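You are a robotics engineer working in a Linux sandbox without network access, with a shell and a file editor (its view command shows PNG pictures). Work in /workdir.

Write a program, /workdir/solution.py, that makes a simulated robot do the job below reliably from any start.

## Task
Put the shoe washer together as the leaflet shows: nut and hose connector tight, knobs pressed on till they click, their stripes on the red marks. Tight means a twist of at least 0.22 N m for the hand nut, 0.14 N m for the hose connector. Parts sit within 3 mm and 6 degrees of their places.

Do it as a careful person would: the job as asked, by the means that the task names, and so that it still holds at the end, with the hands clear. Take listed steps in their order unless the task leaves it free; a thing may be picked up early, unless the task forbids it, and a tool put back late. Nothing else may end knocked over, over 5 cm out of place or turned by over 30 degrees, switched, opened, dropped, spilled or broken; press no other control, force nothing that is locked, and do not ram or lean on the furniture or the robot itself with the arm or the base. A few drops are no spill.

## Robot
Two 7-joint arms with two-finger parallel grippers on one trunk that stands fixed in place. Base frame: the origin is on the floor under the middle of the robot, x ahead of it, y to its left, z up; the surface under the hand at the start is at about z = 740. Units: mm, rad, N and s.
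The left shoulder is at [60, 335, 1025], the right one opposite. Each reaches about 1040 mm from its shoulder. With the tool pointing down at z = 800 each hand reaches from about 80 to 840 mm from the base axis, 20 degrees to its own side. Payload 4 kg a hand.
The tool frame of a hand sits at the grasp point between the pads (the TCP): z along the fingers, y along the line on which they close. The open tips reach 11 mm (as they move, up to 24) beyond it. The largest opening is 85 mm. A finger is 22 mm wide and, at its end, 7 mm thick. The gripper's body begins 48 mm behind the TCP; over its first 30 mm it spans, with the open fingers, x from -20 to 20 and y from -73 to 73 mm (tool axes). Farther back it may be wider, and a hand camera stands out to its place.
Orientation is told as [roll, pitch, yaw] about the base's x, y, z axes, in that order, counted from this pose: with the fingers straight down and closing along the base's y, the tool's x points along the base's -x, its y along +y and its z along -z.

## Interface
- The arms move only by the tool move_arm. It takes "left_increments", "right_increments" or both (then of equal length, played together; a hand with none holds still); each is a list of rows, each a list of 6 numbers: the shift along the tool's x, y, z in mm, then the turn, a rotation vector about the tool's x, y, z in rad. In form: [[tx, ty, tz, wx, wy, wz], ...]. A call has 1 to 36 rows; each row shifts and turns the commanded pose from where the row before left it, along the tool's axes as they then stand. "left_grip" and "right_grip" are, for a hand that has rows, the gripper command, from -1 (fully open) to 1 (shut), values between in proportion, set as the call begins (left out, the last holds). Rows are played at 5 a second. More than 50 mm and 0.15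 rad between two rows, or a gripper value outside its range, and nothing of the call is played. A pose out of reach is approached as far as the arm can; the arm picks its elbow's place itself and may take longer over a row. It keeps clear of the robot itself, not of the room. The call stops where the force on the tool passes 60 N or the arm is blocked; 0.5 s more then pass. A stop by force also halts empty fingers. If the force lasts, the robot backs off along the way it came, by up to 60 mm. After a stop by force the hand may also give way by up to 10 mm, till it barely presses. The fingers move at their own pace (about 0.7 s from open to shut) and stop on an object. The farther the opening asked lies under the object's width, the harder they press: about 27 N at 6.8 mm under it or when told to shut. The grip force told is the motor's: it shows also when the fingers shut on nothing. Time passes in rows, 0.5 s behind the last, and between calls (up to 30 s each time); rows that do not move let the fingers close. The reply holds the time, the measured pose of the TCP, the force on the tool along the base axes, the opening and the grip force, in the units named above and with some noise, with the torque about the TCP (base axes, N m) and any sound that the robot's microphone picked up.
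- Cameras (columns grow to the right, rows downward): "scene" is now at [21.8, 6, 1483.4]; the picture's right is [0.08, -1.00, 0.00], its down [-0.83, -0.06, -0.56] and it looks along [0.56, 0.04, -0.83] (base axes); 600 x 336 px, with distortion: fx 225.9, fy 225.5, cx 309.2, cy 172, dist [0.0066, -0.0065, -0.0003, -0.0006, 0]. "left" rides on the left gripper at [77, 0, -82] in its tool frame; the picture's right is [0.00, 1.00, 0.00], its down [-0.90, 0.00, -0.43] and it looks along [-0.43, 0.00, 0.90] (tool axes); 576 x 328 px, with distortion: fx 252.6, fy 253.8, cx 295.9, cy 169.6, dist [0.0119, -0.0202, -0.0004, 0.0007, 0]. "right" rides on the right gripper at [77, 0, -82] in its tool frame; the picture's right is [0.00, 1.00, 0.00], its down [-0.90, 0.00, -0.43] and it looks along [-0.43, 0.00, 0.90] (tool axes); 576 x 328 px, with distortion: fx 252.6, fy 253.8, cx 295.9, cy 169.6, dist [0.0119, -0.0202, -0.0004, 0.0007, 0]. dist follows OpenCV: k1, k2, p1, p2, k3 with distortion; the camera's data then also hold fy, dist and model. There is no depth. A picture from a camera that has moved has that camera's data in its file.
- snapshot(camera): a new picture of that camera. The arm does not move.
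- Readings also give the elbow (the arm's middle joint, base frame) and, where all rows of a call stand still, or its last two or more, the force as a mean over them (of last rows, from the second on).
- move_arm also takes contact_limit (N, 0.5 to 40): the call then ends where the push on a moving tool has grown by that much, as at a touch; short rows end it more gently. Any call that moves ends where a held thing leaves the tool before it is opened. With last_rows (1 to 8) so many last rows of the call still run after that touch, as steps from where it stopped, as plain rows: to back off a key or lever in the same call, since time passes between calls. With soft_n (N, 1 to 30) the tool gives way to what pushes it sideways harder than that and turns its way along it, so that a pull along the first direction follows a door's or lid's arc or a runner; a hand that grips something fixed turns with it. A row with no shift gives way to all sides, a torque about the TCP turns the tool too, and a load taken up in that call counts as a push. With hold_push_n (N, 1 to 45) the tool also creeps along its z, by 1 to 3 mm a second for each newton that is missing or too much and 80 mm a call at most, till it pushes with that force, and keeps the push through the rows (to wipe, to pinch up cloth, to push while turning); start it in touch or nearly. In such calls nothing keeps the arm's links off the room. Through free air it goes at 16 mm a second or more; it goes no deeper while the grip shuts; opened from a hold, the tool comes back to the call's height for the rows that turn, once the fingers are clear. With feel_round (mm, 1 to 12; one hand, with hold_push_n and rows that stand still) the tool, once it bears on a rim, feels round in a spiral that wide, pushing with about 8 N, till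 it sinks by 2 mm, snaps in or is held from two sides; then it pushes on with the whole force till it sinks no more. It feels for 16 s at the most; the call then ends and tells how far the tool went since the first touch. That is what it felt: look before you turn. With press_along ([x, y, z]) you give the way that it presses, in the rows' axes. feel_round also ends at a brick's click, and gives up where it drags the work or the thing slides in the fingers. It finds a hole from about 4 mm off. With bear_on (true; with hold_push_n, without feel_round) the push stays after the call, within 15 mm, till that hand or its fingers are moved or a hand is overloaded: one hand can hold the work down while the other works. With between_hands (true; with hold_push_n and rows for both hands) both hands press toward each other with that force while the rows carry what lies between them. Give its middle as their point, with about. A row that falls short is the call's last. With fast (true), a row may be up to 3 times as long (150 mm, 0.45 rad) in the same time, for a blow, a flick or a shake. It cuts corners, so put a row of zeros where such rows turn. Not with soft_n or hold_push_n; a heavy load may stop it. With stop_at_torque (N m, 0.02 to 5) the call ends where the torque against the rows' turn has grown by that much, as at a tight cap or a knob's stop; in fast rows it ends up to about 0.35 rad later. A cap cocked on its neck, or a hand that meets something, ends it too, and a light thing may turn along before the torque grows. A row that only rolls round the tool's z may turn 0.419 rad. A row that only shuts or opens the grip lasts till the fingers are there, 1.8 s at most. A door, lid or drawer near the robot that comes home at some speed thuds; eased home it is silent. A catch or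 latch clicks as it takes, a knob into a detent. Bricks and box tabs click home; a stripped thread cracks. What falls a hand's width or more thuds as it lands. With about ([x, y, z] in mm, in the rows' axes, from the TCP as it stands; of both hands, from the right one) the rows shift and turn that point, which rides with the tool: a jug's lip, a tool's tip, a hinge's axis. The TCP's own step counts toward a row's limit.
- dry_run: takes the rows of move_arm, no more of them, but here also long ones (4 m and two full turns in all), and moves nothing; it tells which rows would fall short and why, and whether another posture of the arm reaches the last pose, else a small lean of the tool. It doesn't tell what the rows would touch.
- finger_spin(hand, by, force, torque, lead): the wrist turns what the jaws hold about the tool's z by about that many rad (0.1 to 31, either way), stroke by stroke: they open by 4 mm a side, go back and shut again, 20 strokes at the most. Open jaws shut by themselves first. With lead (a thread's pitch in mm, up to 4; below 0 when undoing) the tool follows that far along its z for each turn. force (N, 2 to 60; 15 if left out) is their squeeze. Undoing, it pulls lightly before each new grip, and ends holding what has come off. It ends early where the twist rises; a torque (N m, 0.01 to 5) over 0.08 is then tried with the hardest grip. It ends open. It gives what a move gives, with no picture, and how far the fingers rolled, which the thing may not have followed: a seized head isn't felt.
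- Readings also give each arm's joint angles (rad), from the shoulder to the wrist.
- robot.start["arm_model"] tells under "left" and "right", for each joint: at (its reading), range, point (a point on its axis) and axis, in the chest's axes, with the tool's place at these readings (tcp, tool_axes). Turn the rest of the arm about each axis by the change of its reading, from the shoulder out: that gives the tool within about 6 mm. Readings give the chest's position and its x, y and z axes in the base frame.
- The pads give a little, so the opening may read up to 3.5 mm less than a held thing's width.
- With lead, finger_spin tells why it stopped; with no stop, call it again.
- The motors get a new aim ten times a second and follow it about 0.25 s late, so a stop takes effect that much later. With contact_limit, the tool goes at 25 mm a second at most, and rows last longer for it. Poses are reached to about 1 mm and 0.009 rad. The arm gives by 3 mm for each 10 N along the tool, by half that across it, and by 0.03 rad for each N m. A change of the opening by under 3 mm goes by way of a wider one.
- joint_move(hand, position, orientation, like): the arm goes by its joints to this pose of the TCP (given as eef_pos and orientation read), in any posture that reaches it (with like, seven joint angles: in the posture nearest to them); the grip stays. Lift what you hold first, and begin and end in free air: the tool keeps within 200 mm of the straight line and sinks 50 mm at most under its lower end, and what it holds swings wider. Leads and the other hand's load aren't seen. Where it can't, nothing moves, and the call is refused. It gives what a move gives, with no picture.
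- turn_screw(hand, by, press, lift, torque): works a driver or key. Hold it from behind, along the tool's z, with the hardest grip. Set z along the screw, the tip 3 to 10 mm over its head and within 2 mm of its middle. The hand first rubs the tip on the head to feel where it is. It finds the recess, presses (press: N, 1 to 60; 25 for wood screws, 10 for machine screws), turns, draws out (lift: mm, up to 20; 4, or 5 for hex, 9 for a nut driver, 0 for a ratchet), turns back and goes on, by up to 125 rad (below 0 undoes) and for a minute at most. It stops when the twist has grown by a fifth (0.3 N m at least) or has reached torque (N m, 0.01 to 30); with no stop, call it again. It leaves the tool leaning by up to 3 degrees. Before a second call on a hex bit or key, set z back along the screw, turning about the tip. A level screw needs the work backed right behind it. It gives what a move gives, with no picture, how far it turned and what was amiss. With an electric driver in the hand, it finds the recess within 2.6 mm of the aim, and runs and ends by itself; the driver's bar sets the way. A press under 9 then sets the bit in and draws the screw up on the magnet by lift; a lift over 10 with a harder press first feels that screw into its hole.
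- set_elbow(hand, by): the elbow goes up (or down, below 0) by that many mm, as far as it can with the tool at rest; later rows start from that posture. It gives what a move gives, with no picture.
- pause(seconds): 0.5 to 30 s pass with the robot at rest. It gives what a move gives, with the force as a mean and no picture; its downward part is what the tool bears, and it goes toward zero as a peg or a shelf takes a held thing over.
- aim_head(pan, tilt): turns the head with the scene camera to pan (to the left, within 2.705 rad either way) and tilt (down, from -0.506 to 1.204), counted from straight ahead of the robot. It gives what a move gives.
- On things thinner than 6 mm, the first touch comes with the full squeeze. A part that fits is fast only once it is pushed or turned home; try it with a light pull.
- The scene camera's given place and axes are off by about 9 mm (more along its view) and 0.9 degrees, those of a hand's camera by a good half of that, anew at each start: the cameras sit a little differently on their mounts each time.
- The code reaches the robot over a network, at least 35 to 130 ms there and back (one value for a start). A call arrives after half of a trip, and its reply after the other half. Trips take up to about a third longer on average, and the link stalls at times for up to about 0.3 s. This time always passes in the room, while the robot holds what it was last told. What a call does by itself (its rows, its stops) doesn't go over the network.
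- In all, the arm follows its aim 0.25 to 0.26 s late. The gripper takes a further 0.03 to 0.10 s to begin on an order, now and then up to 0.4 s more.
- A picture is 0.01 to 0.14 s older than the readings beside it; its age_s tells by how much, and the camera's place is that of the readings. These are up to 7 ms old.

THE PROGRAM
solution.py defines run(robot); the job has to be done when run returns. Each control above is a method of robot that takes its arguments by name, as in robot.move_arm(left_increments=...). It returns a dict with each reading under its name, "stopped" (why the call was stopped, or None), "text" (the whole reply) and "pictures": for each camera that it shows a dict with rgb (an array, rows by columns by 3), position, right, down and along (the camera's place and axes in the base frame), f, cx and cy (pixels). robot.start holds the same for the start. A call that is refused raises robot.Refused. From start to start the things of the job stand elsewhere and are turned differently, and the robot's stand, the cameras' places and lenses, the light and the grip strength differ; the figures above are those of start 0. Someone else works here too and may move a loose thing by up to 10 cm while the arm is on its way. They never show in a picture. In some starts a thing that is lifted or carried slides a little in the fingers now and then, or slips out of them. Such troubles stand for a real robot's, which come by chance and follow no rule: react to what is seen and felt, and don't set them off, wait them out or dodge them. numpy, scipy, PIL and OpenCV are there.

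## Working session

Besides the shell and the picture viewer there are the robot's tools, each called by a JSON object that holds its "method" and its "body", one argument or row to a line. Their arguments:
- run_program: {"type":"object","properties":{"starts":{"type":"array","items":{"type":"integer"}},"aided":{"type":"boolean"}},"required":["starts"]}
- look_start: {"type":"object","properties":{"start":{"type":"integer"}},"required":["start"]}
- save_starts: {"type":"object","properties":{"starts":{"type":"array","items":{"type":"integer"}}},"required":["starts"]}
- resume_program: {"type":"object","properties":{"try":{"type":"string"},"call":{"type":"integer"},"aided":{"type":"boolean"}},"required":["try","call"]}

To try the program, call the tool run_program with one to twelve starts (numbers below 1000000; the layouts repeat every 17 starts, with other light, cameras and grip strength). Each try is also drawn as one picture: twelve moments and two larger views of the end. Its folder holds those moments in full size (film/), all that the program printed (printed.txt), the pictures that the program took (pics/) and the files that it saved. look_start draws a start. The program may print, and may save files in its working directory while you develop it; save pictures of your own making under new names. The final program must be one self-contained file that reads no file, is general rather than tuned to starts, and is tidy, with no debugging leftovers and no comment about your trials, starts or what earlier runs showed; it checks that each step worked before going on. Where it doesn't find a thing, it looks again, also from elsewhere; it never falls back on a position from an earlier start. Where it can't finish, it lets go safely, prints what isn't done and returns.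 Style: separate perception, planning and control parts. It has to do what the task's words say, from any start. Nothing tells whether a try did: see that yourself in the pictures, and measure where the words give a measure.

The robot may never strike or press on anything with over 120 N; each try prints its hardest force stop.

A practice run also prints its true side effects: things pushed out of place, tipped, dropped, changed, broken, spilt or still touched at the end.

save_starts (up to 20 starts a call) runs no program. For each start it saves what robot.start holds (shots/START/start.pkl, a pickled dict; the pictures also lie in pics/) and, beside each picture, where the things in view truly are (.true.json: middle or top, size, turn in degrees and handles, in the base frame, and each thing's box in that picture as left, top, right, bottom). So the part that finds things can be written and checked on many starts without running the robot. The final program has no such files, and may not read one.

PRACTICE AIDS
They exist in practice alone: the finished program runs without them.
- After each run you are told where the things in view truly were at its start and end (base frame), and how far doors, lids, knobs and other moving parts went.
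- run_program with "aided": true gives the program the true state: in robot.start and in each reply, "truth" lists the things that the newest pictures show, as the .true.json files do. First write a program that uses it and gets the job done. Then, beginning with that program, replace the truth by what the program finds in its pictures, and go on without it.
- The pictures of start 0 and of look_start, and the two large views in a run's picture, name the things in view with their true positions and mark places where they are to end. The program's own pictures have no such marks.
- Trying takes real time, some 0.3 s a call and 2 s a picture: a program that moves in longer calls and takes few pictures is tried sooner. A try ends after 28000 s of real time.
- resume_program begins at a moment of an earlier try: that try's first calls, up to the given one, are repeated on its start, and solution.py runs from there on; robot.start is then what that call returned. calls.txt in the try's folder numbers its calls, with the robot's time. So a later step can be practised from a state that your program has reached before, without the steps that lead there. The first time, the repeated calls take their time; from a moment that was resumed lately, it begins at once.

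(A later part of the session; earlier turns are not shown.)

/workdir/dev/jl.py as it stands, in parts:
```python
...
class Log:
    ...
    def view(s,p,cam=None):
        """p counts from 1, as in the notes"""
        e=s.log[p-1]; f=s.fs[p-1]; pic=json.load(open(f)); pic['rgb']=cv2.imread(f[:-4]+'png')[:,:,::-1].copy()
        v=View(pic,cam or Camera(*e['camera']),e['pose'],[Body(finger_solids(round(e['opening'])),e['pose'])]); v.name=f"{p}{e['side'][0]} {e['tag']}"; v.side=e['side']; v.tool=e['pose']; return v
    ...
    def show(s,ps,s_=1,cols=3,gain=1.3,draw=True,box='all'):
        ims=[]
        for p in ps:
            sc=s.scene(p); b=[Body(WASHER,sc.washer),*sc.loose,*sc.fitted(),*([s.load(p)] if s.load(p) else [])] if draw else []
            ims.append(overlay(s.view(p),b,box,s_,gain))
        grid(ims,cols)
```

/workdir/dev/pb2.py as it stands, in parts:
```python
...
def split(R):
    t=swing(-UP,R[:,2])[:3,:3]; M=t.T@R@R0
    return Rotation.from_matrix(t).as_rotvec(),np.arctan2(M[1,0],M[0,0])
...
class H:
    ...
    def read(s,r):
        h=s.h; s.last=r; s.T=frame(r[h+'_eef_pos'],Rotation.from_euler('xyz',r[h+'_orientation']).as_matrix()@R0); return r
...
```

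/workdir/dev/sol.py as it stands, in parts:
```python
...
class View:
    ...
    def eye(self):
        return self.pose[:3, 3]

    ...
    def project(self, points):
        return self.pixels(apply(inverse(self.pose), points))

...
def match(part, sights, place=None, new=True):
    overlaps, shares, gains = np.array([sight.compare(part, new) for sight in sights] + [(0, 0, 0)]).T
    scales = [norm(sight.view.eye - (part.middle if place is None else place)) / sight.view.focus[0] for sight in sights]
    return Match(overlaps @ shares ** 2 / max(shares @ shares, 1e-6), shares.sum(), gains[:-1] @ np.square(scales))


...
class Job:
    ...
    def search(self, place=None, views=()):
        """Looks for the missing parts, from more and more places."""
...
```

```bash
cd /workdir; cat > dev/lg.sh <<'EOF'
#!/bin/bash
grep -v -E "washer  share|dry run|stroke|tighten|again  ${2:+|$2}" /workdir/runs/$1/printed.txt | sed -E 's/ r[0-9]+ c[0-9]+//; s/doubt=\[[^]]*\]//' | cut -c1-${3:-190}
EOF
chmod +x dev/lg.sh; dev/lg.sh 020_start208 | awk '/plan lint filter/{f=1} /plan knob/{f=0} f'; echo; for s in 215 205 206 207 208 209 210 211; do echo == $s; grep -E "Trying|ELBOW|SKIP|UNWIND|HEARD.*thud|Stopping|Withdraw" runs/020_start$s/printed.txt | cut -c1-130; done
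```

```text
t1365 p105 plan lint filter @[317.5, -477.3, 919.4] yaw 29.0 lean 153 side=right cost=1.73 slant=27.00 opening=38.00 seat=[0.00 134.05 84.00] way=rail
t1365 p106 confirm lint filter @[309.9, -477.6, 740.0] yaw -152.5 lean 0 share=0.80 overlap=0.95 views=0.94 moved=[-0.64 -0.21 0.00 -0.00 -0.00 -1.49]
t1371 p106 grip  blocked=False opening=16.30 width=16.00 F=[-0.06 -0.32 0.22] M=[-0.08 0.01 0.04] off=[0.20 0.32 0.57 0.01 0.01 0.01]
t1385 p107 held lint filter  slip=[0.00 -0.00 0.00 0.00 -0.00 0.00] slant=26.87 drop=0.00 w=16.30 q=[0.76 0.74 -1.10 0.75 1.18 1.83 1.79]
t1392 p107 lower  to=134.20 at=134.33 touched=False F=[-0.04 0.10 -0.49] M=[0.00 -0.05 -0.01] off=[0.84 -8.19 134.33 -0.04 -0.34 -11.82]
t1394 p107 laid  out=2.00 push=[0.06 -0.99 -0.01] F=[0.18 -0.85 -0.07] M=[-0.19 0.01 -0.01]
t1396 p107 lower  to=123.20 at=122.71 touched=False F=[-0.03 -0.85 -0.99] M=[-0.13 -0.03 0.03] off=[-0.23 1.01 122.71 -0.10 -0.18 -0.18]
t1398 p107 lower  to=99.20 at=98.60 touched=False F=[-0.15 -0.27 -0.70] M=[0.02 0.01 0.04] off=[1.31 0.52 98.60 0.20 -0.23 -0.14]
t1403 p107 lower  to=-3 at=1.09 touched=True F=[-0.27 -0.90 5.99] M=[0.01 0.00 0.02] off=[1.07 0.77 1.09 0.20 -0.12 0.20]
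t1407 p108 seated lint filter  share=0.96 overlap=0.92 views=0.54 error=[1.33 -0.37 0.63 -0.69]
t1427 p108 plan lint filter @[430.4, 390.3, 814.4] yaw -98.5 lean 149 side=left cost=3.35 slant=31.37 opening=45.00 seat=[-0.00 -134.05 84.00] way=rail
t1427 p109 confirm lint filter @[415.2, 556.2, 751.4] yaw 179.2 lean 74 share=0.87 overlap=0.94 views=0.98 moved=[-0.53 1.39 -0.10 0.05 -0.12 -1.27]
t1433 p109 grip  blocked=False opening=23.30 width=23.00 F=[-0.01 -0.04 -0.11] M=[0.01 0.03 0.00] off=[0.16 0.70 -0.89 0.16 -0.04 0.01]
t1444 p110 held lint filter  slip=[-0.57 -0.01 0.51 -0.01 1.66 -0.02] slant=46.12 drop=0.00 w=22.90 q=[0.16 0.35 -0.50 1.38 -0.58 1.04 1.20]
t1448 p110 lower  to=134.20 at=133.81 touched=False F=[0.36 -0.08 -0.52] M=[0.03 0.01 -0.05] off=[-1.45 -7.61 133.81 0.02 0.27 -11.63]
t1450 p110 laid  out=2.00 push=[0.04 -0.04 -0.13] F=[-0.32 0.01 -0.37] M=[0.01 -0.02 -0.01]
t1452 p110 laid  out=3.50 push=[0.04 -0.15 -0.15] F=[-0.10 0.13 -0.42] M=[0.03 0.00 -0.01]
t1453 p110 laid  out=5.00 push=[-0.19 -1.07 -0.06] F=[0.11 1.19 -0.01] M=[0.18 -0.05 0.02]
t1454 p110 lower  to=123.20 at=131.71 touched=True F=[1.10 0.50 0.40] M=[0.00 -0.02 -0.03] off=[-1.68 5.28 131.71 -0.01 0.15 0.16]
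t1459 p110 lower  to=134.20 at=133.97 touched=False F=[-0.16 0.16 -0.49] M=[-0.01 -0.01 0.03] off=[-1.85 -10.54 133.97 -0.14 0.13 11.91]
t1462 p110 laid  out=2.00 push=[-0.03 -0.19 -0.18] F=[0.02 0.44 -0.53] M=[0.01 -0.01 -0.02]
t1463 p110 laid  out=3.50 push=[-0.12 0.01 -0.07] F=[0.10 -0.37 -0.19] M=[0.03 -0.02 0.03]
t1465 p110 laid  out=5.00 push=[0.13 -0.09 -0.14] F=[-0.05 0.06 -0.39] M=[0.02 0.03 0.00]
t1467 p110 lower  to=123.20 at=131.59 touched=True F=[0.20 0.10 0.90] M=[0.05 -0.03 0.04] off=[2.48 5.71 131.59 -0.07 -0.18 -0.04]
t1472 p110 lower  to=134.20 at=134.44 touched=False F=[0.07 0.14 -0.69] M=[-0.03 0.01 0.00] off=[1.67 -9.77 134.44 0.12 0.13 -11.92]
t1475 p110 laid  out=2.00 push=[-0.13 0.01 -0.12] F=[0.16 -0.05 -0.35] M=[0.00 -0.02 0.00]
t1476 p110 laid  out=3.50 push=[0.06 -0.06 0.01] F=[0.29 0.07 0.04] M=[0.01 0.04 -0.01]
t1478 p110 laid  out=5.00 push=[0.03 0.06 -0.16] F=[0.10 0.04 -0.49] M=[-0.02 0.02 0.03]
t1480 p110 lower  to=123.20 at=131.64 touched=True F=[0.80 0.80 -0.10] M=[0.03 0.01 0.00] off=[-2.91 6.99 131.64 0.11 0.06 -0.03]
t1488 p110 lower  to=134.20 at=133.75 touched=False F=[0.23 -0.07 -0.50] M=[0.01 0.02 0.03] off=[-0.95 -8.31 133.75 0.15 -0.37 12.02]
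t1490 p110 laid  out=2.00 push=[-0.13 0.06 -0.14] F=[0.05 -0.07 -0.44] M=[-0.01 -0.03 -0.01]
t1492 p110 laid  out=3.50 push=[-0.12 -0.01 -0.02] F=[0.11 -0.09 -0.04] M=[0.01 -0.02 0.04]
t1493 p110 laid  out=5.00 push=[0.04 -0.09 -0.13] F=[0.00 0.05 -0.37] M=[0.02 0.01 0.01]
t1496 p110 lower  to=123.20 at=122.29 touched=False F=[-0.04 1.27 -0.73] M=[0.23 0.04 -0.02] off=[3.18 4.25 122.29 -0.41 -0.26 -0.12]
t1498 p110 lower  to=99.20 at=98.38 touched=False F=[0.09 -0.12 -0.49] M=[0.04 0.01 -0.02] off=[0.54 1.94 98.38 0.22 -0.10 0.10]
t1503 p110 lower  to=-3 at=1.45 touched=True F=[-0.50 -0.30 -0.90] M=[0.03 -0.01 -0.02] off=[-0.07 -1.22 1.45 -0.18 -0.02 0.12]
t1507 p111 seated lint filter  share=0.47 overlap=0.91 views=0.97 error=[0.19 -0.65 0.07 1.85]

== 215
t363 r527 c203 p41 ELBOW  sag=68.43 now=[358.10 470.90 1286.10] q=[-0.43 0.90 0.30 1.09 -0.25 1.19 -2.02]
t557 r1184 c295 p44 ELBOW  sag=132.35 now=[303.20 369.80 1366.70] q=[-0.15 0.62 0.38 1.49 0.23 0.88 -1.26]
t831 r1528 c446 p65 UNWIND @[639.6, 79.9, 1166.4] yaw 135.3 lean 134 side=left q=[-2.18 -0.57 -1.77 1.41 -1.31 1.27 -1.90]
t880 r1609 c474 p67 UNWIND @[640.2, 78.2, 1197.2] yaw 136.4 lean 134 side=left q=[-2.22 -0.51 -1.86 1.32 -1.21 1.27 -2.01]
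t977 r1706 c522 p74 UNWIND @[419.9, -83.7, 972.6] yaw -0.1 lean 134 side=left q=[-1.39 -0.63 -2.29 1.77 0.47 0.57 -1.47]
t1012 r1750 c544 p75 UNWIND @[417.9, -82.8, 1008.1] yaw 0.2 lean 134 side=left q=[-1.52 -0.50 -2.53 1.74 0.69 0.71 -1.59]
== 205
t180 r258 c92 p26 UNWIND @[339.0, 290.9, 868.9] yaw -2.6 lean 153 side=right q=[-1.56 -1.06 -2.42 0.95 -0.19 1.11 -1.20]
t1007 r1845 c508 p72 ELBOW  sag=95.43 now=[341.60 -180.20 1302.30] q=[0.51 0.85 0.42 1.39 0.30 0.81 -1.50]
t1024 r1863 c519 p73 HEARD  what=thud
Trying again: the wall brush left the fingers.
== 206
t153 r233 c85 p23 ELBOW  sag=209.94 now=[139.90 -439.30 1422.90] q=[-0.88 0.34 -0.55 2.00 -0.73 1.32 2.27]
t206 r294 c105 p27 ELBOW  sag=57.90 now=[312.70 -75.90 1246.50] q=[0.81 1.02 -0.32 0.94 -0.15 1.42 2.04]
Trying again: the fingers missed the black brush ring.
Trying again: the black brush ring wasn't where it had been.
Trying again: the orange brush ring left the fingers.
t423 r566 c229 p47 HEARD  what=thud
Trying again: the orange brush ring left the fingers.
t936 r1656 c504 p74 UNWIND @[383.3, 603.7, 1119.7] yaw -0.3 lean 169 side=left q=[1.30 -0.43 1.64 1.50 0.36 1.42 0.37]
== 207
Trying again: the fingers missed the spacer.
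Trying again: the wall brush didn't go in.
Trying again: the wall brush wasn't where it had been.
t1130 r1932 c615 p77 ELBOW  sag=136.03 now=[364.60 242.30 1301.10] q=[0.30 0.85 0.36 1.25 0.13 0.67 -0.23]
== 208
t125 r178 c80 p22 ELBOW  sag=204.18 now=[67.90 -414.90 1435.90] q=[-1.41 0.21 -0.56 1.63 -0.18 1.66 2.42]
Trying again: the fingers missed the wash disc.
t640 r1334 c332 p47 ELBOW  sag=112.15 now=[302.50 179.90 1335.90] q=[0.58 0.73 0.28 1.25 0.23 1.34 -2.00]
t1007 r1802 c528 p74 HEARD  what=thud
Trying again: the wall brush left the fingers.
Trying again: the wall brush wasn't where it had been.
t1602 r2566 c861 p117 ELBOW  sag=69.07 now=[416.00 -331.90 1247.20] q=[0.02 1.02 -0.37 0.84 0.18 1.12 0.59]
== 209
t156 r238 c86 p23 UNWIND @[328.2, 278.7, 868.6] yaw 7.5 lean 153 side=right q=[-1.59 -0.94 -2.62 1.15 0.01 0.92 -1.15]
t694 r1639 c387 p51 UNWIND @[376.0, -605.0, 1118.8] yaw -0.5 lean 168 side=right q=[1.26 -0.41 1.65 1.51 0.33 1.41 0.40]
t1049 r2201 c572 p69 HEARD  what=thud
Trying again: the wall brush left the fingers.
t1139 r2290 c625 p79 ELBOW  sag=58.03 now=[380.90 374.90 1294.90] q=[-0.12 0.87 0.25 1.44 0.24 1.37 -2.04]
Trying again: the wall brush wasn't where it had been.
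t1260 r2453 c684 p87 UNWIND @[412.1, -138.9, 1166.7] yaw 93.6 lean 180 side=right q=[2.78 -0.41 1.82 1.26 0.40 1.77 0.78]
t1307 r2551 c723 p89 UNWIND @[413.2, -137.5, 1200.6] yaw 93.5 lean 180 side=right q=[2.88 -0.36 1.98 1.12 0.35 1.85 0.85]
t1344 r2576 c740 p90 HEARD  what=thud
Trying again: the lint filter left the fingers.
t1533 r2787 c849 p107 HEARD  what=thud
Trying again: the knob left the fingers.
t1582 r2825 c867 p111 UNWIND @[180.2, -126.0, 950.3] yaw -128.6 lean 142 side=right q=[-0.56 -0.70 -1.69 2.12 -0.04 1.07 2.95]
Trying again: no knob can be gripped.
Trying again: the knob wasn't where it had been.
Trying again: no knob can be gripped.
Trying again: no knob can be gripped.
Trying again: no knob can be gripped.
t1817 r2979 c931 p123 SKIP STEP  
== 210
t154 r232 c86 p23 UNWIND @[291.0, 270.9, 868.1] yaw 15.4 lean 153 side=right q=[-1.58 -0.84 -2.76 1.31 0.17 0.80 -1.17]
t598 r1189 c305 p44 UNWIND @[377.0, -604.0, 1117.7] yaw -0.4 lean 169 side=right q=[1.29 -0.58 1.43 1.52 0.54 1.49 0.19]
t659 r1273 c337 p47 UNWIND @[383.3, 606.9, 1117.6] yaw -0.5 lean 168 side=left q=[1.66 -0.19 2.39 1.49 -0.01 1.36 0.76]
Trying again: the fingers missed the knob.
== 211
t160 r244 c86 p23 UNWIND @[346.3, 265.8, 866.2] yaw -5.2 lean 153 side=right q=[-1.54 -1.04 -2.40 1.04 -0.19 1.08 -1.21]
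Trying again: the wash disc left the fingers.
t273 r379 c139 p30 ELBOW  sag=240.70 now=[187.40 -236.10 1414.80] q=[0.67 0.38 0.56 2.10 -0.29 0.74 -2.03]
Trying again: the yellow brush ring left the fingers.
t450 r623 c243 p43 UNWIND @[377.4, -606.2, 1120.2] yaw 0.1 lean 168 side=right q=[1.26 -0.45 1.59 1.51 0.38 1.43 0.36]
t907 r1935 c504 p61 UNWIND @[383.1, 604.1, 1121.3] yaw 0.0 lean 168 side=left q=[1.36 -0.70 1.31 1.50 0.68 1.59 0.06]
```

```bash
cd /workdir; dev/lg.sh 020_start209 "laid" | awk '/plan knob/{f=1} /plan soap cup/{f=0} f'
```

```text
t1480 p102 plan knob @[591.3, 280.1, 766.6] yaw 22.4 lean 180 side=left cost=0.37 slant=0.00 opening=54.00 seat=[190.00 100.00 235.00] way=click
t1480 p103 confirm knob @[592.6, 279.8, 740.0] yaw 113.4 lean 0 share=0.82 overlap=0.90 views=1.00 moved=[-0.84 -1.07 0.00 -0.00 -0.00 1.02]
t1487 p103 grip  blocked=False opening=32.20 width=32 F=[0.05 -0.09 -0.20] M=[-0.01 0.01 0.00] off=[0.08 -0.87 0.22 -0.00 -0.00 -0.30]
t1497 p104 held knob  slip=[0.30 0.08 0.07 -0.00 0.10 -0.94] slant=0.23 drop=0.00 w=32.20 q=[0.14 0.73 -0.61 0.95 0.39 1.56 0.89]
t1501 p104 HEARD  what=snap
t1501 p104 lower  to=-3 at=0.12 touched=False F=[0.15 -1.55 4.00] M=[-0.03 0.03 -0.01] off=[0.19 -1.47 0.12 -0.28 -0.11 -0.37]
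t1505 p105 seated knob  share=0.73 overlap=0.95 views=1.00 error=[0.04 -0.04 -1.44 -2.04]
t1514 p106 seated knob  share=0.77 overlap=0.95 views=1.00 error=[0.15 -0.18 -0.55 1.30]
t1521 p106 plan knob @[241.3, -323.7, 768.6] yaw -62.3 lean 166 side=left cost=1.67 slant=14.00 opening=54.00 seat=[190.00 36.00 235.00] way=click
t1521 p107 confirm knob @[243.7, -328.0, 740.0] yaw -18.3 lean 0 share=0.69 overlap=0.87 views=1.00 moved=[0.49 -0.41 -0.00 -0.00 -0.00 -0.97]
t1528 p107 grip  blocked=False opening=31.90 width=32 F=[-0.14 -0.24 -0.04] M=[0.04 0.00 0.00] off=[0.08 -0.57 0.10 0.14 0.09 0.14]
t1533 p107 HEARD  what=thud
t1533 p107 STOP @[241.6, -324.6, 998.4] yaw -63.3 lean 166 text=time: 1532.7 left_eef_pos: [241.6, -324.6, 998.4] left_orientation: [-0.004, 0.25, 2.037] left_ft_force: [-1.2, -0.6, 1.3] lef
Trying again: the knob left the fingers.
t1533 p107 SEARCH  missing=[knob] place=[241.60 -324.60 998.40]
t1555 p110 found knob @[277.6, -135.8, 763.8] yaw -11.4 lean 132 m=[0.80 2.36 0.52]
t1582 p111 STOP @[180.2, -126.0, 950.3] yaw -128.6 lean 142 text=time: 1582.3 left_eef_pos: [380.5, 604.9, 1119.0] left_orientation: [-0.001, 0.201, 3.14] left_ft_force: [-0.1, 0.1, 0.7] lef
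t1582 p111 no way @[195.0, -99.7, 862.7] yaw -128.6 lean 142 side=right q=[-0.56 -0.70 -1.69 2.12 -0.04 1.07 2.95]
t1582 p111 UNWIND @[180.2, -126.0, 950.3] yaw -128.6 lean 142 side=right q=[-0.56 -0.70 -1.69 2.12 -0.04 1.07 2.95]
t1599 p111 unwound @[307.1, -20.8, 1096.3] yaw 51.4 lean 179 q=[0.76 0.21 -0.18 1.47 0.05 1.47 -0.04]
t1610 p112 reassess knob @[269.8, -126.5, 760.7] yaw -92.1 lean 116 share=0.50 overlap=0.84 moved=[12.57 1.52]
t1643 p114 reassess knob @[280.6, -126.8, 740.0] yaw 4.7 lean 0 share=0.50 overlap=0.72 moved=[23.36 2.94]
Trying again: no knob can be gripped.
t1672 p114 plan knob @[275.5, -132.9, 769.0] yaw -130.3 lean 153 side=left cost=2.31 slant=27.00 opening=54.00 seat=[190.00 36.00 235.00] way=click
t1672 p115 confirm knob @[279.7, -126.0, 740.0] yaw 95.2 lean 0 share=0.35 overlap=0.69 views=1.00 moved=[-0.86 0.79 0.00 0.00 -0.00 90.03]
t1705 p117 reassess knob @[274.5, -131.9, 762.5] yaw 116.3 lean 143 share=0.45 overlap=0.79 moved=[23.87 2.92]
Trying again: the knob wasn't where it had been.
t1745 p119 reassess knob @[274.4, -131.8, 762.5] yaw 116.3 lean 145 share=0.46 overlap=0.80 moved=[0.12 0.04]
Trying again: no knob can be gripped.
t1784 p121 reassess knob @[269.7, -126.5, 760.6] yaw -1.8 lean 116 share=0.54 overlap=0.86 moved=[7.38 2.05]
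Trying again: no knob can be gripped.
t1817 p123 reassess knob @[269.6, -124.9, 758.2] yaw 6.9 lean 116 share=0.59 overlap=0.79 moved=[2.82 0.08]
Trying again: no knob can be gripped.
t1817 p123 SKIP STEP  
```

```bash
cd /workdir/dev; export OMP_NUM_THREADS=1 OPENBLAS_NUM_THREADS=1; ./lg.sh 020_start208 "lower|laid" | grep -E "lint filter" | head -20; cat > /tmp/c.py <<'EOF'
import sys; sys.path.insert(0,'/workdir/dev')
from jl import *
L=Log(20,208); L.show([109,110,111,124],s_=1.5,cols=2)
EOF
python3 /tmp/c.py; grep -n "def overlay" -A22 ds.py
```

```text
t125 p23 found lint filter @[497.3, 499.2, 740.0] yaw -116.8 lean 0 m=[0.92 5.59 0.81]
t125 p23 found lint filter @[309.4, -478.1, 740.0] yaw -151.0 lean 0 m=[0.71 1.36 0.86]
t1278 p98 weak lint filter @[497.3, 499.2, 740.0] yaw -116.8 lean 0 overlap=0.00 views=0.99
t1278 p98 SEARCH  missing=[lint filter] place=[497.59 498.88 825.00]
t1289 p101 found lint filter @[414.2, 555.2, 751.0] yaw 178.8 lean 76 m=[0.74 3.66 0.68]
t1353 p105 reassess lint filter @[415.0, 556.5, 752.9] yaw 179.4 lean 74 share=0.81 overlap=0.91 moved=[2.46 0.11]
t1365 p105 plan lint filter @[317.5, -477.3, 919.4] yaw 29.0 lean 153 side=right cost=1.73 slant=27.00 opening=38.00 seat=[0.00 134.05 84.00] way=rail
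t1365 p106 confirm lint filter @[309.9, -477.6, 740.0] yaw -152.5 lean 0 share=0.80 overlap=0.95 views=0.94 moved=[-0.64 -0.21 0.00 -0.00 -0.00 -1.49]
t1385 p107 held lint filter  slip=[0.00 -0.00 0.00 0.00 -0.00 0.00] slant=26.87 drop=0.00 w=16.30 q=[0.76 0.74 -1.10 0.75 1.18 1.83 1.79]
t1407 p108 seated lint filter  share=0.96 overlap=0.92 views=0.54 error=[1.33 -0.37 0.63 -0.69]
t1427 p108 plan lint filter @[430.4, 390.3, 814.4] yaw -98.5 lean 149 side=left cost=3.35 slant=31.37 opening=45.00 seat=[-0.00 -134.05 84.00] way=rail
t1427 p109 confirm lint filter @[415.2, 556.2, 751.4] yaw 179.2 lean 74 share=0.87 overlap=0.94 views=0.98 moved=[-0.53 1.39 -0.10 0.05 -0.12 -1.27]
t1444 p110 held lint filter  slip=[-0.57 -0.01 0.51 -0.01 1.66 -0.02] slant=46.12 drop=0.00 w=22.90 q=[0.16 0.35 -0.50 1.38 -0.58 1.04 1.20]
t1507 p111 seated lint filter  share=0.47 overlap=0.91 views=0.97 error=[0.19 -0.65 0.07 1.85]
t1784 p126 seated lint filter  share=0.77 overlap=0.91 views=2.89 error=[0.27 -0.19 0.01 -3.58]
t1784 p126 seated lint filter  share=0.54 overlap=0.77 views=2.89 error=[-0.73 0.60 3.88 0.70]
```

View /workdir/v/a.png

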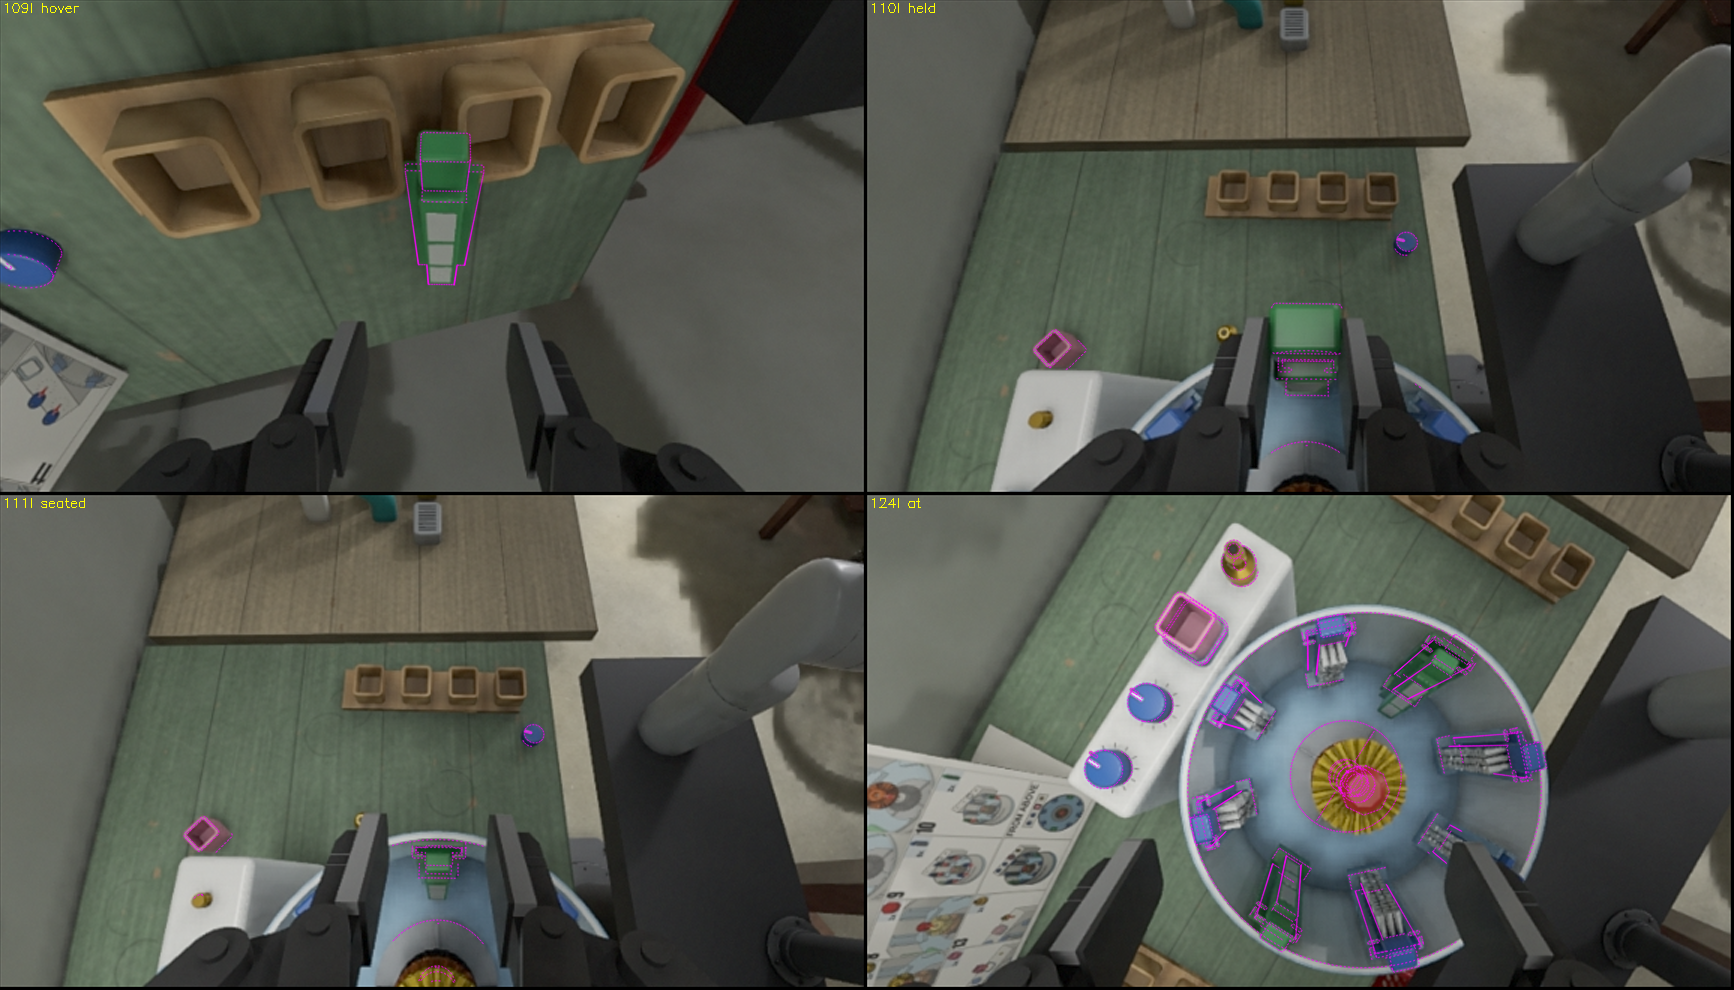

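```bash
cd /workdir/dev; export OMP_NUM_THREADS=1 OPENBLAS_NUM_THREADS=1; grep -n "overlay\|def grid" *.py | head -5; cat > /tmp/c.py <<'EOF'
import sys; sys.path.insert(0,'/workdir/dev')
from jl import *
L=Log(20,209); ims=[]
for p in (108,109,110,111,112,113,114,115,116,117,118,119):
    v=L.view(p); c=v.project(np.array([[273,-128,750.]]))[0].astype(int)
    im=cv2.imread(L.fs[p-1][:-4]+'png'); im=cv2.copyMakeBorder(im,60,60,60,60,cv2.BORDER_CONSTANT)
    crop=im[max(c[1]+20,0):c[1]+100,max(c[0]+20,0):c[0]+100]
    crop=cv2.resize(np.clip(crop*1.6,0,255).astype(np.uint8),(400,400),interpolation=cv2.INTER_CUBIC); cv2.putText(crop,f'{p} {v.eye.round()}',(5,20),0,0.6,(0,255,255),1); ims.append(crop)
cv2.imwrite('/workdir/v/a.png',np.vstack([np.hstack(ims[i:i+4]) for i in (0,4,8)]))
EOF
python3 /tmp/c.py
```

```text
c8.py:17:grid([overlay(vs[i],[Body(mk(p),P),Body(mr(q),Q)],'all',1.4) for i in (2,3,5,20)],2)
d2.py:11:            h=int(110*253/norm(v.eye-c)); x,y=p.astype(int); ims.append(overlay(v,near,(x-h,y-h,x+h,y+h),size=240,gain=1.4))
ds.py:20:def show(vs,s=1,cols=3,gain=1.2): grid([overlay(v,[],'all',s,gain) for v in vs],cols)
ds.py:65:            h=int(r*253/norm(v.eye-c)); x,y=p.astype(int); out.append(overlay(v,bodies,(x-h,y-h,x+h,y+h),size=size,gain=1.4))
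dv.py:13:def overlay(v,bodies,box=None,s=3,gain=1.3,others=(),pad=12,spacing=2.0,reach=None,size=None):
```

View /workdir/v/a.png

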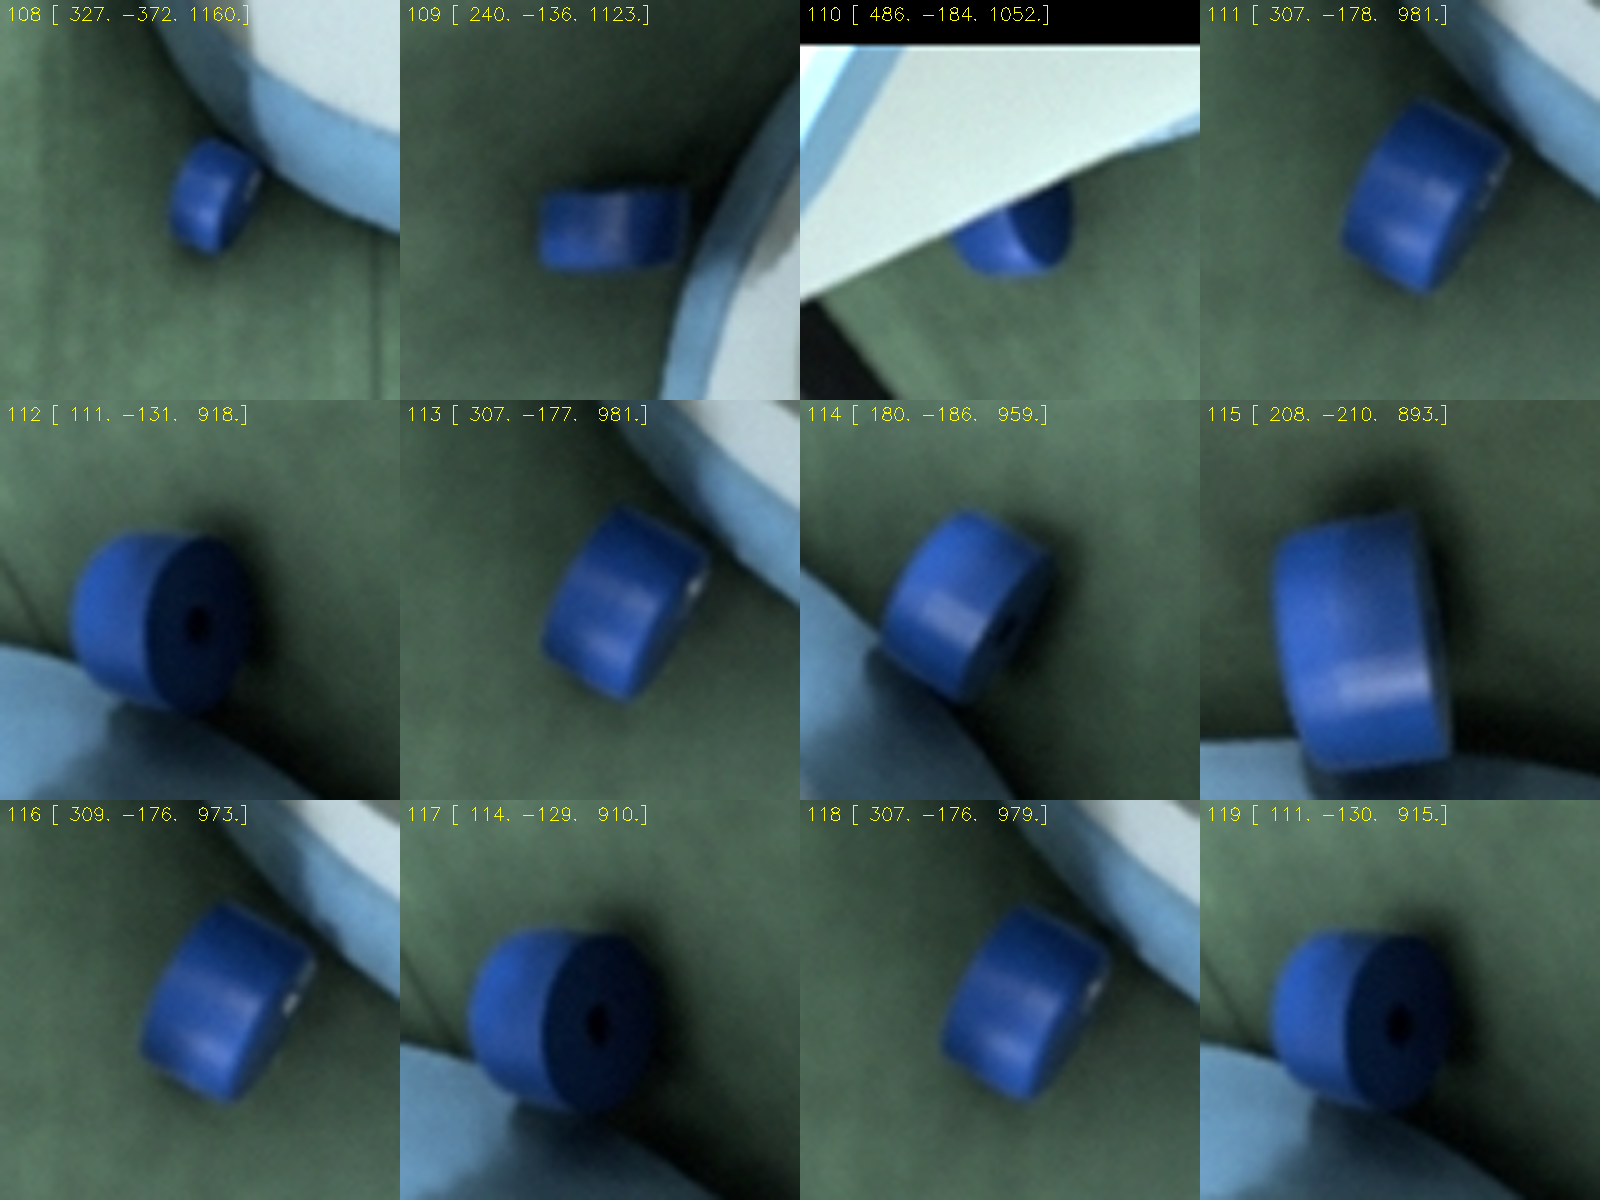

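```bash
cd /workdir; cat > /tmp/s.py <<'EOF'
import glob,re
n=0
for d in sorted(glob.glob('runs/0[12][0-9]_start*')):
    if int(d[5:8]) not in (12,13,14,15,16,18,20): continue
    L=open(d+'/printed.txt').read().split('\n'); n+=1
    for i,l in enumerate(L):
        m=re.match(r'Trying again: the (.*) left the fingers',l)
        if not m: continue
        k=m.group(1); stop=[x for x in L[:i] if 'STOP' in x][-1]; at=re.search(r'@(\[.*?\])',stop).group(1)
        f=[re.sub(r'.*?(found|reassess|confirm) '+k,r'\1',x) for x in L[i:i+30] if re.search(r'(found|reassess) '+k,x)]
        g=[x for x in L[:i] if re.search(r' grip ',x)][-1]; t=lambda s:int(re.match(r't(\d+)',s).group(1))
        print(d[5:],k,'dt',t(stop)-t(g),at,'->',re.sub(r' (m|share)=.*','',f[min(1,len(f)-1)]) if f else None)
print(n)
EOF
python3 /tmp/s.py | sort -k2,3
```

```text
014_start6 knob dt 16 [548.4, 390.0, 984.8] -> found @[569.1, 234.8, 740.0] yaw -9.1 lean 0
018_start100 knob dt 8 [413.0, -81.6, 1039.3] -> found @[374.1, -116.8, 740.0] yaw 174.0 lean 0
013_start0 orange brush ring dt 3 [707.7, -254.9, 850.9] -> found @[707.8, -255.2, 740.0] yaw 0.3 lean 0
016_start23 orange brush ring dt 4 [543.4, -286.4, 850.6] -> found @[549.7, -297.7, 740.0] yaw 57.3 lean 0
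018_start100 orange brush ring dt 6 [437.7, -63.6, 1062.6] -> found @[549.3, -73.2, 740.0] yaw -13.4 lean 0
014_start6 spacer dt 6 [399.4, 206.0, 996.5] -> found @[480.1, 219.9, 740.0] yaw -156.3 lean 0
016_start20 wall brush dt 5 [640.1, -286.0, 1116.5] -> found @[633.7, -286.9, 740.0] yaw -87.4 lean 0
016_start23 wall brush dt 9 [337.5, -224.6, 1154.9] -> reassess @[332.4, -269.6, 754.6] yaw -23.2 lean 77Traceback (most recent call last):
  File "/tmp/s.py", line 9, in <module>
    k=m.group(1); stop=[x for x in L[:i] if 'STOP' in x][-1]; at=re.search(r'@(\[.*?\])',stop).group(1)
                       ~~~~~~~~~~~~~~~~~~~~~~~~~~~~~~~~~^^^^
IndexError: list index out of range
```

```bash
cd /workdir; cat src/30_vision.py
```

```text
# ======================================================================================
# Perception: pictures, colours and model fitting
# ======================================================================================

CAMERA_ON_TOOL = frame((77, 0, -82), turn(y=-deg(25.5))[:3, :3] @ np.array([[0, -1, 0], [1, 0, 0], [0, 0, 1]]))
TABLE_TINT = np.array([-0.15, -0.24])
# Hue range (degrees) and the saturations from which a colour begins to count and counts in full,
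# in the plane of log(red / green) and log(blue / green).
HUES = {"blue": (92, 176, 0.13, 0.23), "green": (192, 252, 0.42, 0.6), "red": (-24, 2, 0.5, 0.8),
        "pink": (-14, 32, 0.15, 0.3), "orange": (-68, -38, 0.45, 0.7), "yellow": (-92, -74, 0.4, 0.65),
        "brass": (-92, -66, 0.4, 0.65), "wood": (-70, -40, 0.1, 0.22), "pale": (125, 175, 0.06, 0.14),
        "deep blue": (105, 139, 0.24, 0.4)}
# Colours without a hue: the brightness, counted from the table's, at which they begin to count and count in full.
SHADES = {"black": (0.2, -0.3), "bristle": (-1.1, -0.7), "grey": (-0.3, 0.2), "white": (0.0, 0.4), "print": (0.0, 0.4)}
TELLING = (*HUES, *SHADES, "table")


@dataclass
class Camera:
    """What has been learnt about a camera: how it really sits, its colour cast and its exposure."""
    mount: np.ndarray = field(default_factory=lambda: np.eye(4))
    cast: np.ndarray = field(default_factory=lambda: np.zeros(2))
    level: float = 4.5      # log brightness of the table

    def balance(self, views):
        """Takes cast and exposure from the table, whose green is the commonest tint of its sort."""
        steep = [view.rays(view.grid)[:, 2].reshape(view.grid.shape[:2]) < -0.75 for view in views]
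        tints = np.vstack([view.tint[1::3, 1::3][chosen] for view, chosen in zip(views, steep)])
        lights = np.concatenate([view.light[1::3, 1::3][chosen] for view, chosen in zip(views, steep)])
        tint = TABLE_TINT
        for width in (0.1, 0.08, 0.06, 0.05, 0.05):
            weights = np.exp(-(norm(tints - tint) / width) ** 2) * (lights > 3.5) + 1e-12
            tint = weights @ tints / weights.sum()
        self.cast, self.level = tint - TABLE_TINT, weights @ lights / weights.sum()
        for view in views:
            view.rated.clear()


class View:
    """One picture, with the means to go between its pixels and the room."""

    def __init__(self, picture, camera, tool, screens=()):
        self.rgb, self.camera, self.screens = np.asarray(picture["rgb"], np.float32), camera, list(screens)
        axes = np.array([picture[name] for name in ("right", "down", "along")], float).T
        # The camera's place is taken from the tool's reading, since the moves are made by that.
        self.told = frame((tool @ CAMERA_ON_TOOL)[:3, 3], Rotation.from_matrix(axes).as_matrix())
        self.focus = np.array([picture["f"], picture.get("fy", picture["f"])])
        self.centre = np.array([picture["cx"], picture["cy"]])
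        self.lens = np.array(picture.get("dist", np.zeros(5)), float)
        self.size = np.array(self.rgb.shape[1::-1])
        self.grid = np.stack(np.meshgrid(*(np.arange(1, size, 3, dtype=np.int16) for size in self.size)), -1)
        logs = np.log(cv2.GaussianBlur(self.rgb, (0, 0), 0.6) + 6)
        self.tint, self.light, self.rated = logs[..., ::2] - logs[..., 1:2], logs.mean(2), {}

    @property
    def pose(self):
        return self.told @ self.camera.mount

    @property
    def eye(self):
        return self.pose[:3, 3]

    def pixels(self, local):
        """Pixels of points given in the camera's frame; points behind it land far outside."""
        depth = np.maximum(local[..., 2], 1e-3)
        x, y = np.clip(local[..., 0] / depth, -9, 9), np.clip(local[..., 1] / depth, -9, 9)
        k1, k2, p1, p2, k3, fx, fy, cx, cy = np.r_[self.lens, self.focus, self.centre].tolist()
        square = np.minimum(x * x + y * y, 2.5)
        radial = 1 + square * (k1 + square * (k2 + square * k3)) + 2 * (p1 * y + p2 * x)
        return np.stack([(x * radial + p2 * square) * fx + cx, (y * radial + p1 * square) * fy + cy], -1)

    def project(self, points):
        return self.pixels(apply(inverse(self.pose), points))

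    def rays(self, pixels):
        matrix = np.array([[self.focus[0], 0, self.centre[0]], [0, self.focus[1], self.centre[1]], [0, 0, 1]])
        flat = cv2.undistortPoints(np.array(pixels, float).reshape(-1, 1, 2), matrix, self.lens)[:, 0]
        return unit(np.c_[flat, np.ones(len(flat))]) @ self.pose[:3, :3].T

    def holds(self, pixels, border=1.0):
        return np.all((pixels >= border) & (pixels <= self.size - 1 - border), axis=-1)

    def sees(self, points, others=()):
        """Which points lie in the picture with nothing known in front of them."""
        offsets = points - self.eye
        free = first_hit([*self.screens, *others], self.eye, unit(offsets)) > norm(offsets) - 2
        return free & self.holds(self.project(points))

    def evidence(self, colour):
        """How much each pixel looks like one of the telling colours, from 0 to 1."""
        if colour not in self.rated:
            self.rated[colour] = np.rint(255 * self._rate(colour)).astype(np.uint8)
        return self.rated[colour] * np.float32(1 / 255)

    def _rate(self, colour):
        tint, light = self.tint - self.camera.cast, self.light - self.camera.level
        if colour in HUES:
            low, high, faint, full = HUES[colour]
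            off = abs(wrap(np.degrees(np.arctan2(tint[..., 1], tint[..., 0])) - (low + high) / 2, 360))
            return ramp(off - (high - low) / 2, 7, 0) * ramp(norm(tint), faint, full)
        if colour in SHADES:
            return ramp(norm(tint - (0, -0.02)), 0.19, 0.11) * ramp(light, *SHADES[colour])
        return ramp(norm(tint - TABLE_TINT), 0.14, 0.08)


def sample(image, pixels):
    """Bicubic values of an image at a table of pixels."""
    table = np.ascontiguousarray(pixels, np.float32)
    return cv2.remap(image, table[..., 0], table[..., 1], cv2.INTER_CUBIC, borderMode=cv2.BORDER_REPLICATE)


class Edges:
    """The edges of a body that a view should show, and where the picture really has them."""

    def __init__(self, view, body, others=(), spacing=3.0):
        self.view = view
        eye = apply(inverse(body.pose), view.eye)
        found = [solid.edge_points(eye, spacing * norm(solid.middle - eye) / view.focus[0]) for solid in body.solids]
        local, along = (np.vstack(part) for part in zip(*found))
        points, along = apply(body.pose, local), along @ body.pose[:3, :3].T
        pixels = view.project(points)
        tangent = view.project(points + along) - pixels
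        distance = norm(points - view.eye)
        keep = view.holds(pixels, 3) & (norm(tangent) * distance > 0.1 * view.focus[0])
        self.local, self.pixels, self.tangent = local[keep], pixels[keep], unit(tangent[keep])
        self.normal = self.tangent[:, ::-1] * (1, -1)
        self.count = 0
        if keep.any():
            self._keep_real(body, [*view.screens, *others], distance[keep])

    def _keep_real(self, body, others, distance):
        """Keeps the edges in sight at which the colour or the slope of the surface changes."""
        flanks = np.vstack([self.pixels + offset * self.normal for offset in (-0.4, 0.4)])
        rays = self.view.rays(flanks)
        depth, index, normals = (part.reshape(2, len(distance), *part.shape[1:])
                                 for part in body.cast(self.view.eye, rays))
        wider = self.view.rays(np.vstack([self.pixels + offset * self.normal for offset in (-2, 2)]))
        screened = first_hit(others, self.view.eye, wider).reshape(2, -1).min(0) < distance + 2
        colours = np.array([solid.colour for solid in body.solids] + [""])[index]
        differs = (colours[0] != colours[1]) | (dot(normals[0], normals[1]) < 0.75)
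        keep = differs & ~screened & (depth.min(0) > distance - 3) & (depth.min(0) < distance + 12)
        self.local, self.pixels = self.local[keep], self.pixels[keep]
        self.tangent, self.normal = self.tangent[keep], self.normal[keep]
        self.colours, self.rise = colours[:, keep], (normals[1, keep, 2] - normals[0, keep, 2])
        self.count = int(keep.sum())

    def _slopes(self, image, steps, chosen=slice(None)):
        """Change of an image across each edge, at the given distances from it."""
        across = self.pixels[chosen, None] + self.normal[chosen, None] * steps[:, None]
        half, side = self.normal[chosen, None] * 0.7, self.tangent[chosen, None] * 0.8
        return sum(sample(image, across + half + offset) - sample(image, across - half + offset)
                   for offset in (-side, side)) / 2

    def _expected_change(self, steps):
        """How well the picture changes as the colours on both sides, or light from above, demand."""
        response = np.zeros((self.count, len(steps)))
        telling = np.zeros(self.count, bool)
        differs = self.colours[0] != self.colours[1]
        for colour in np.unique(self.colours):
            sign = (self.colours[1] == colour) * 1.0 - (self.colours[0] == colour)
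            chosen = differs & (sign != 0)
            if chosen.any() and colour in TELLING:
                image = self.view.evidence(colour)
                image = (image + self.view.evidence("deep blue")) / 2 if colour == "blue" else image
                response[chosen] += sign[chosen, None] * self._slopes(image, steps, chosen)
                telling |= chosen
        shaded = ~telling & (abs(self.rise) > 0.6) & np.all(self.colours != "", axis=0)
        if shaded.any():
            response[shaded] = 1.5 * np.sign(self.rise[shaded, None]) * self._slopes(self.view.light, steps, shaded)
        return response

    def measure(self, reach):
        """Finds each edge within `reach` pixels: by colour if that is far, else by contrast."""
        steps = np.arange(-reach, reach + 0.01, 0.25 if reach <= 2 else 0.5)
        if reach <= 2:
            response = norm(self._slopes(self.view.rgb, steps)) / 60
        else:
            response = self._expected_change(steps)
        before, middle, after = response[:, :-2], response[:, 1:-1], response[:, 2:]
        peaks = np.where((middle > before) & (middle >= after), np.minimum(middle, 0.8), 0)
        best = np.argmax(peaks * np.exp(-(steps[1:-1] / reach) ** 2), axis=1)
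        rows = np.arange(self.count)
        before, middle, after = before[rows, best], middle[rows, best], after[rows, best]
        between = np.clip((after - before) / np.maximum(2 * (2 * middle - before - after), 1e-6), -0.5, 0.5)
        self.found = self.pixels + self.normal * (steps[best + 1] + between * (steps[1] - steps[0]))[:, None]
        self.weight = ramp(peaks[rows, best], 0.06, 0.4)

    def misses(self, camera_from_body):
        return dot(self.view.pixels(apply(camera_from_body, self.local)) - self.found, self.normal)


def solve(misses, weights, spreads, drift, scale):
    """Robust least squares over small steps, each of which has a prior spread about `-drift`."""
    spreads, step = np.asarray(spreads, float), np.zeros(len(spreads))
    current = misses(step)
    jacobian = np.array([(misses(probe) - current) * 100 for probe in np.diag(spreads) / 100]).T
    for _ in range(5):
        weight = weights / (1 + ((current + jacobian @ step) / scale) ** 2) / max(scale, 0.7) ** 2
        normal = jacobian.T @ (weight[:, None] * jacobian) + np.eye(len(spreads))
        step = -np.linalg.solve(normal, jacobian.T @ (weight * current) + drift / spreads)
    return step * spreads, np.sqrt(np.diag(np.linalg.inv(normal))) * spreads


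@dataclass
class Fit:
    pose: np.ndarray
    share: float        # of the expected edges, the share that lies where the pose puts it
    doubt: np.ndarray   # standard deviation of the pose's six numbers


def fit_edges(views, body, spreads, reaches=(6, 3, 2, 1.5), others=(), pivot=None, cameras=(), spacing=3.0):
    """Moves a body till its edges lie on those in the views.

    `spreads` tell how far it may shift and turn in the axes of `pivot` (by default the room's axes
    at the body).  The mounts of `cameras` are corrected along with it.
    """
    if pivot is None:
        pivot = frame(body.pose[:3, 3])
    spreads = np.r_[spreads, np.tile([6, 6, 6, 0.015, 0.015, 0.015], len(cameras))]
    pose, drift, doubt, share = body.pose, np.zeros(len(spreads)), spreads, 0.0

    def moved(step):
        return pivot @ nudge(step) @ inverse(pivot) @ pose

    def misses(step):
        mounts = {id(camera): nudge(step[6 * number:]) for number, camera in enumerate(cameras, 1)}
        at = moved(step)
        return np.concatenate([group.misses(inverse(group.view.pose @ mounts.get(id(group.view.camera), np.eye(4))) @ at)
                               for group in groups])

    for reach in reaches:
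        groups = [Edges(view, Body(body.solids, pose), others, spacing) for view in views]
        groups = [group for group in groups if group.count]
        if not groups:
            return Fit(pose, 0.0, spreads[:6])
        for group in groups:
            group.measure(reach)
        weights = np.concatenate([group.weight for group in groups])
        step, doubt = solve(misses, weights, spreads, drift, max(0.4, reach / 4))
        share = float(np.mean((abs(misses(step)) < max(0.9, reach / 3)) & (weights > 0.15)))
        pose, drift = moved(step), drift + step
        for number, camera in enumerate(cameras, 1):
            camera.mount = camera.mount @ nudge(step[6 * number:])
    return Fit(pose, share, doubt[:6])
```

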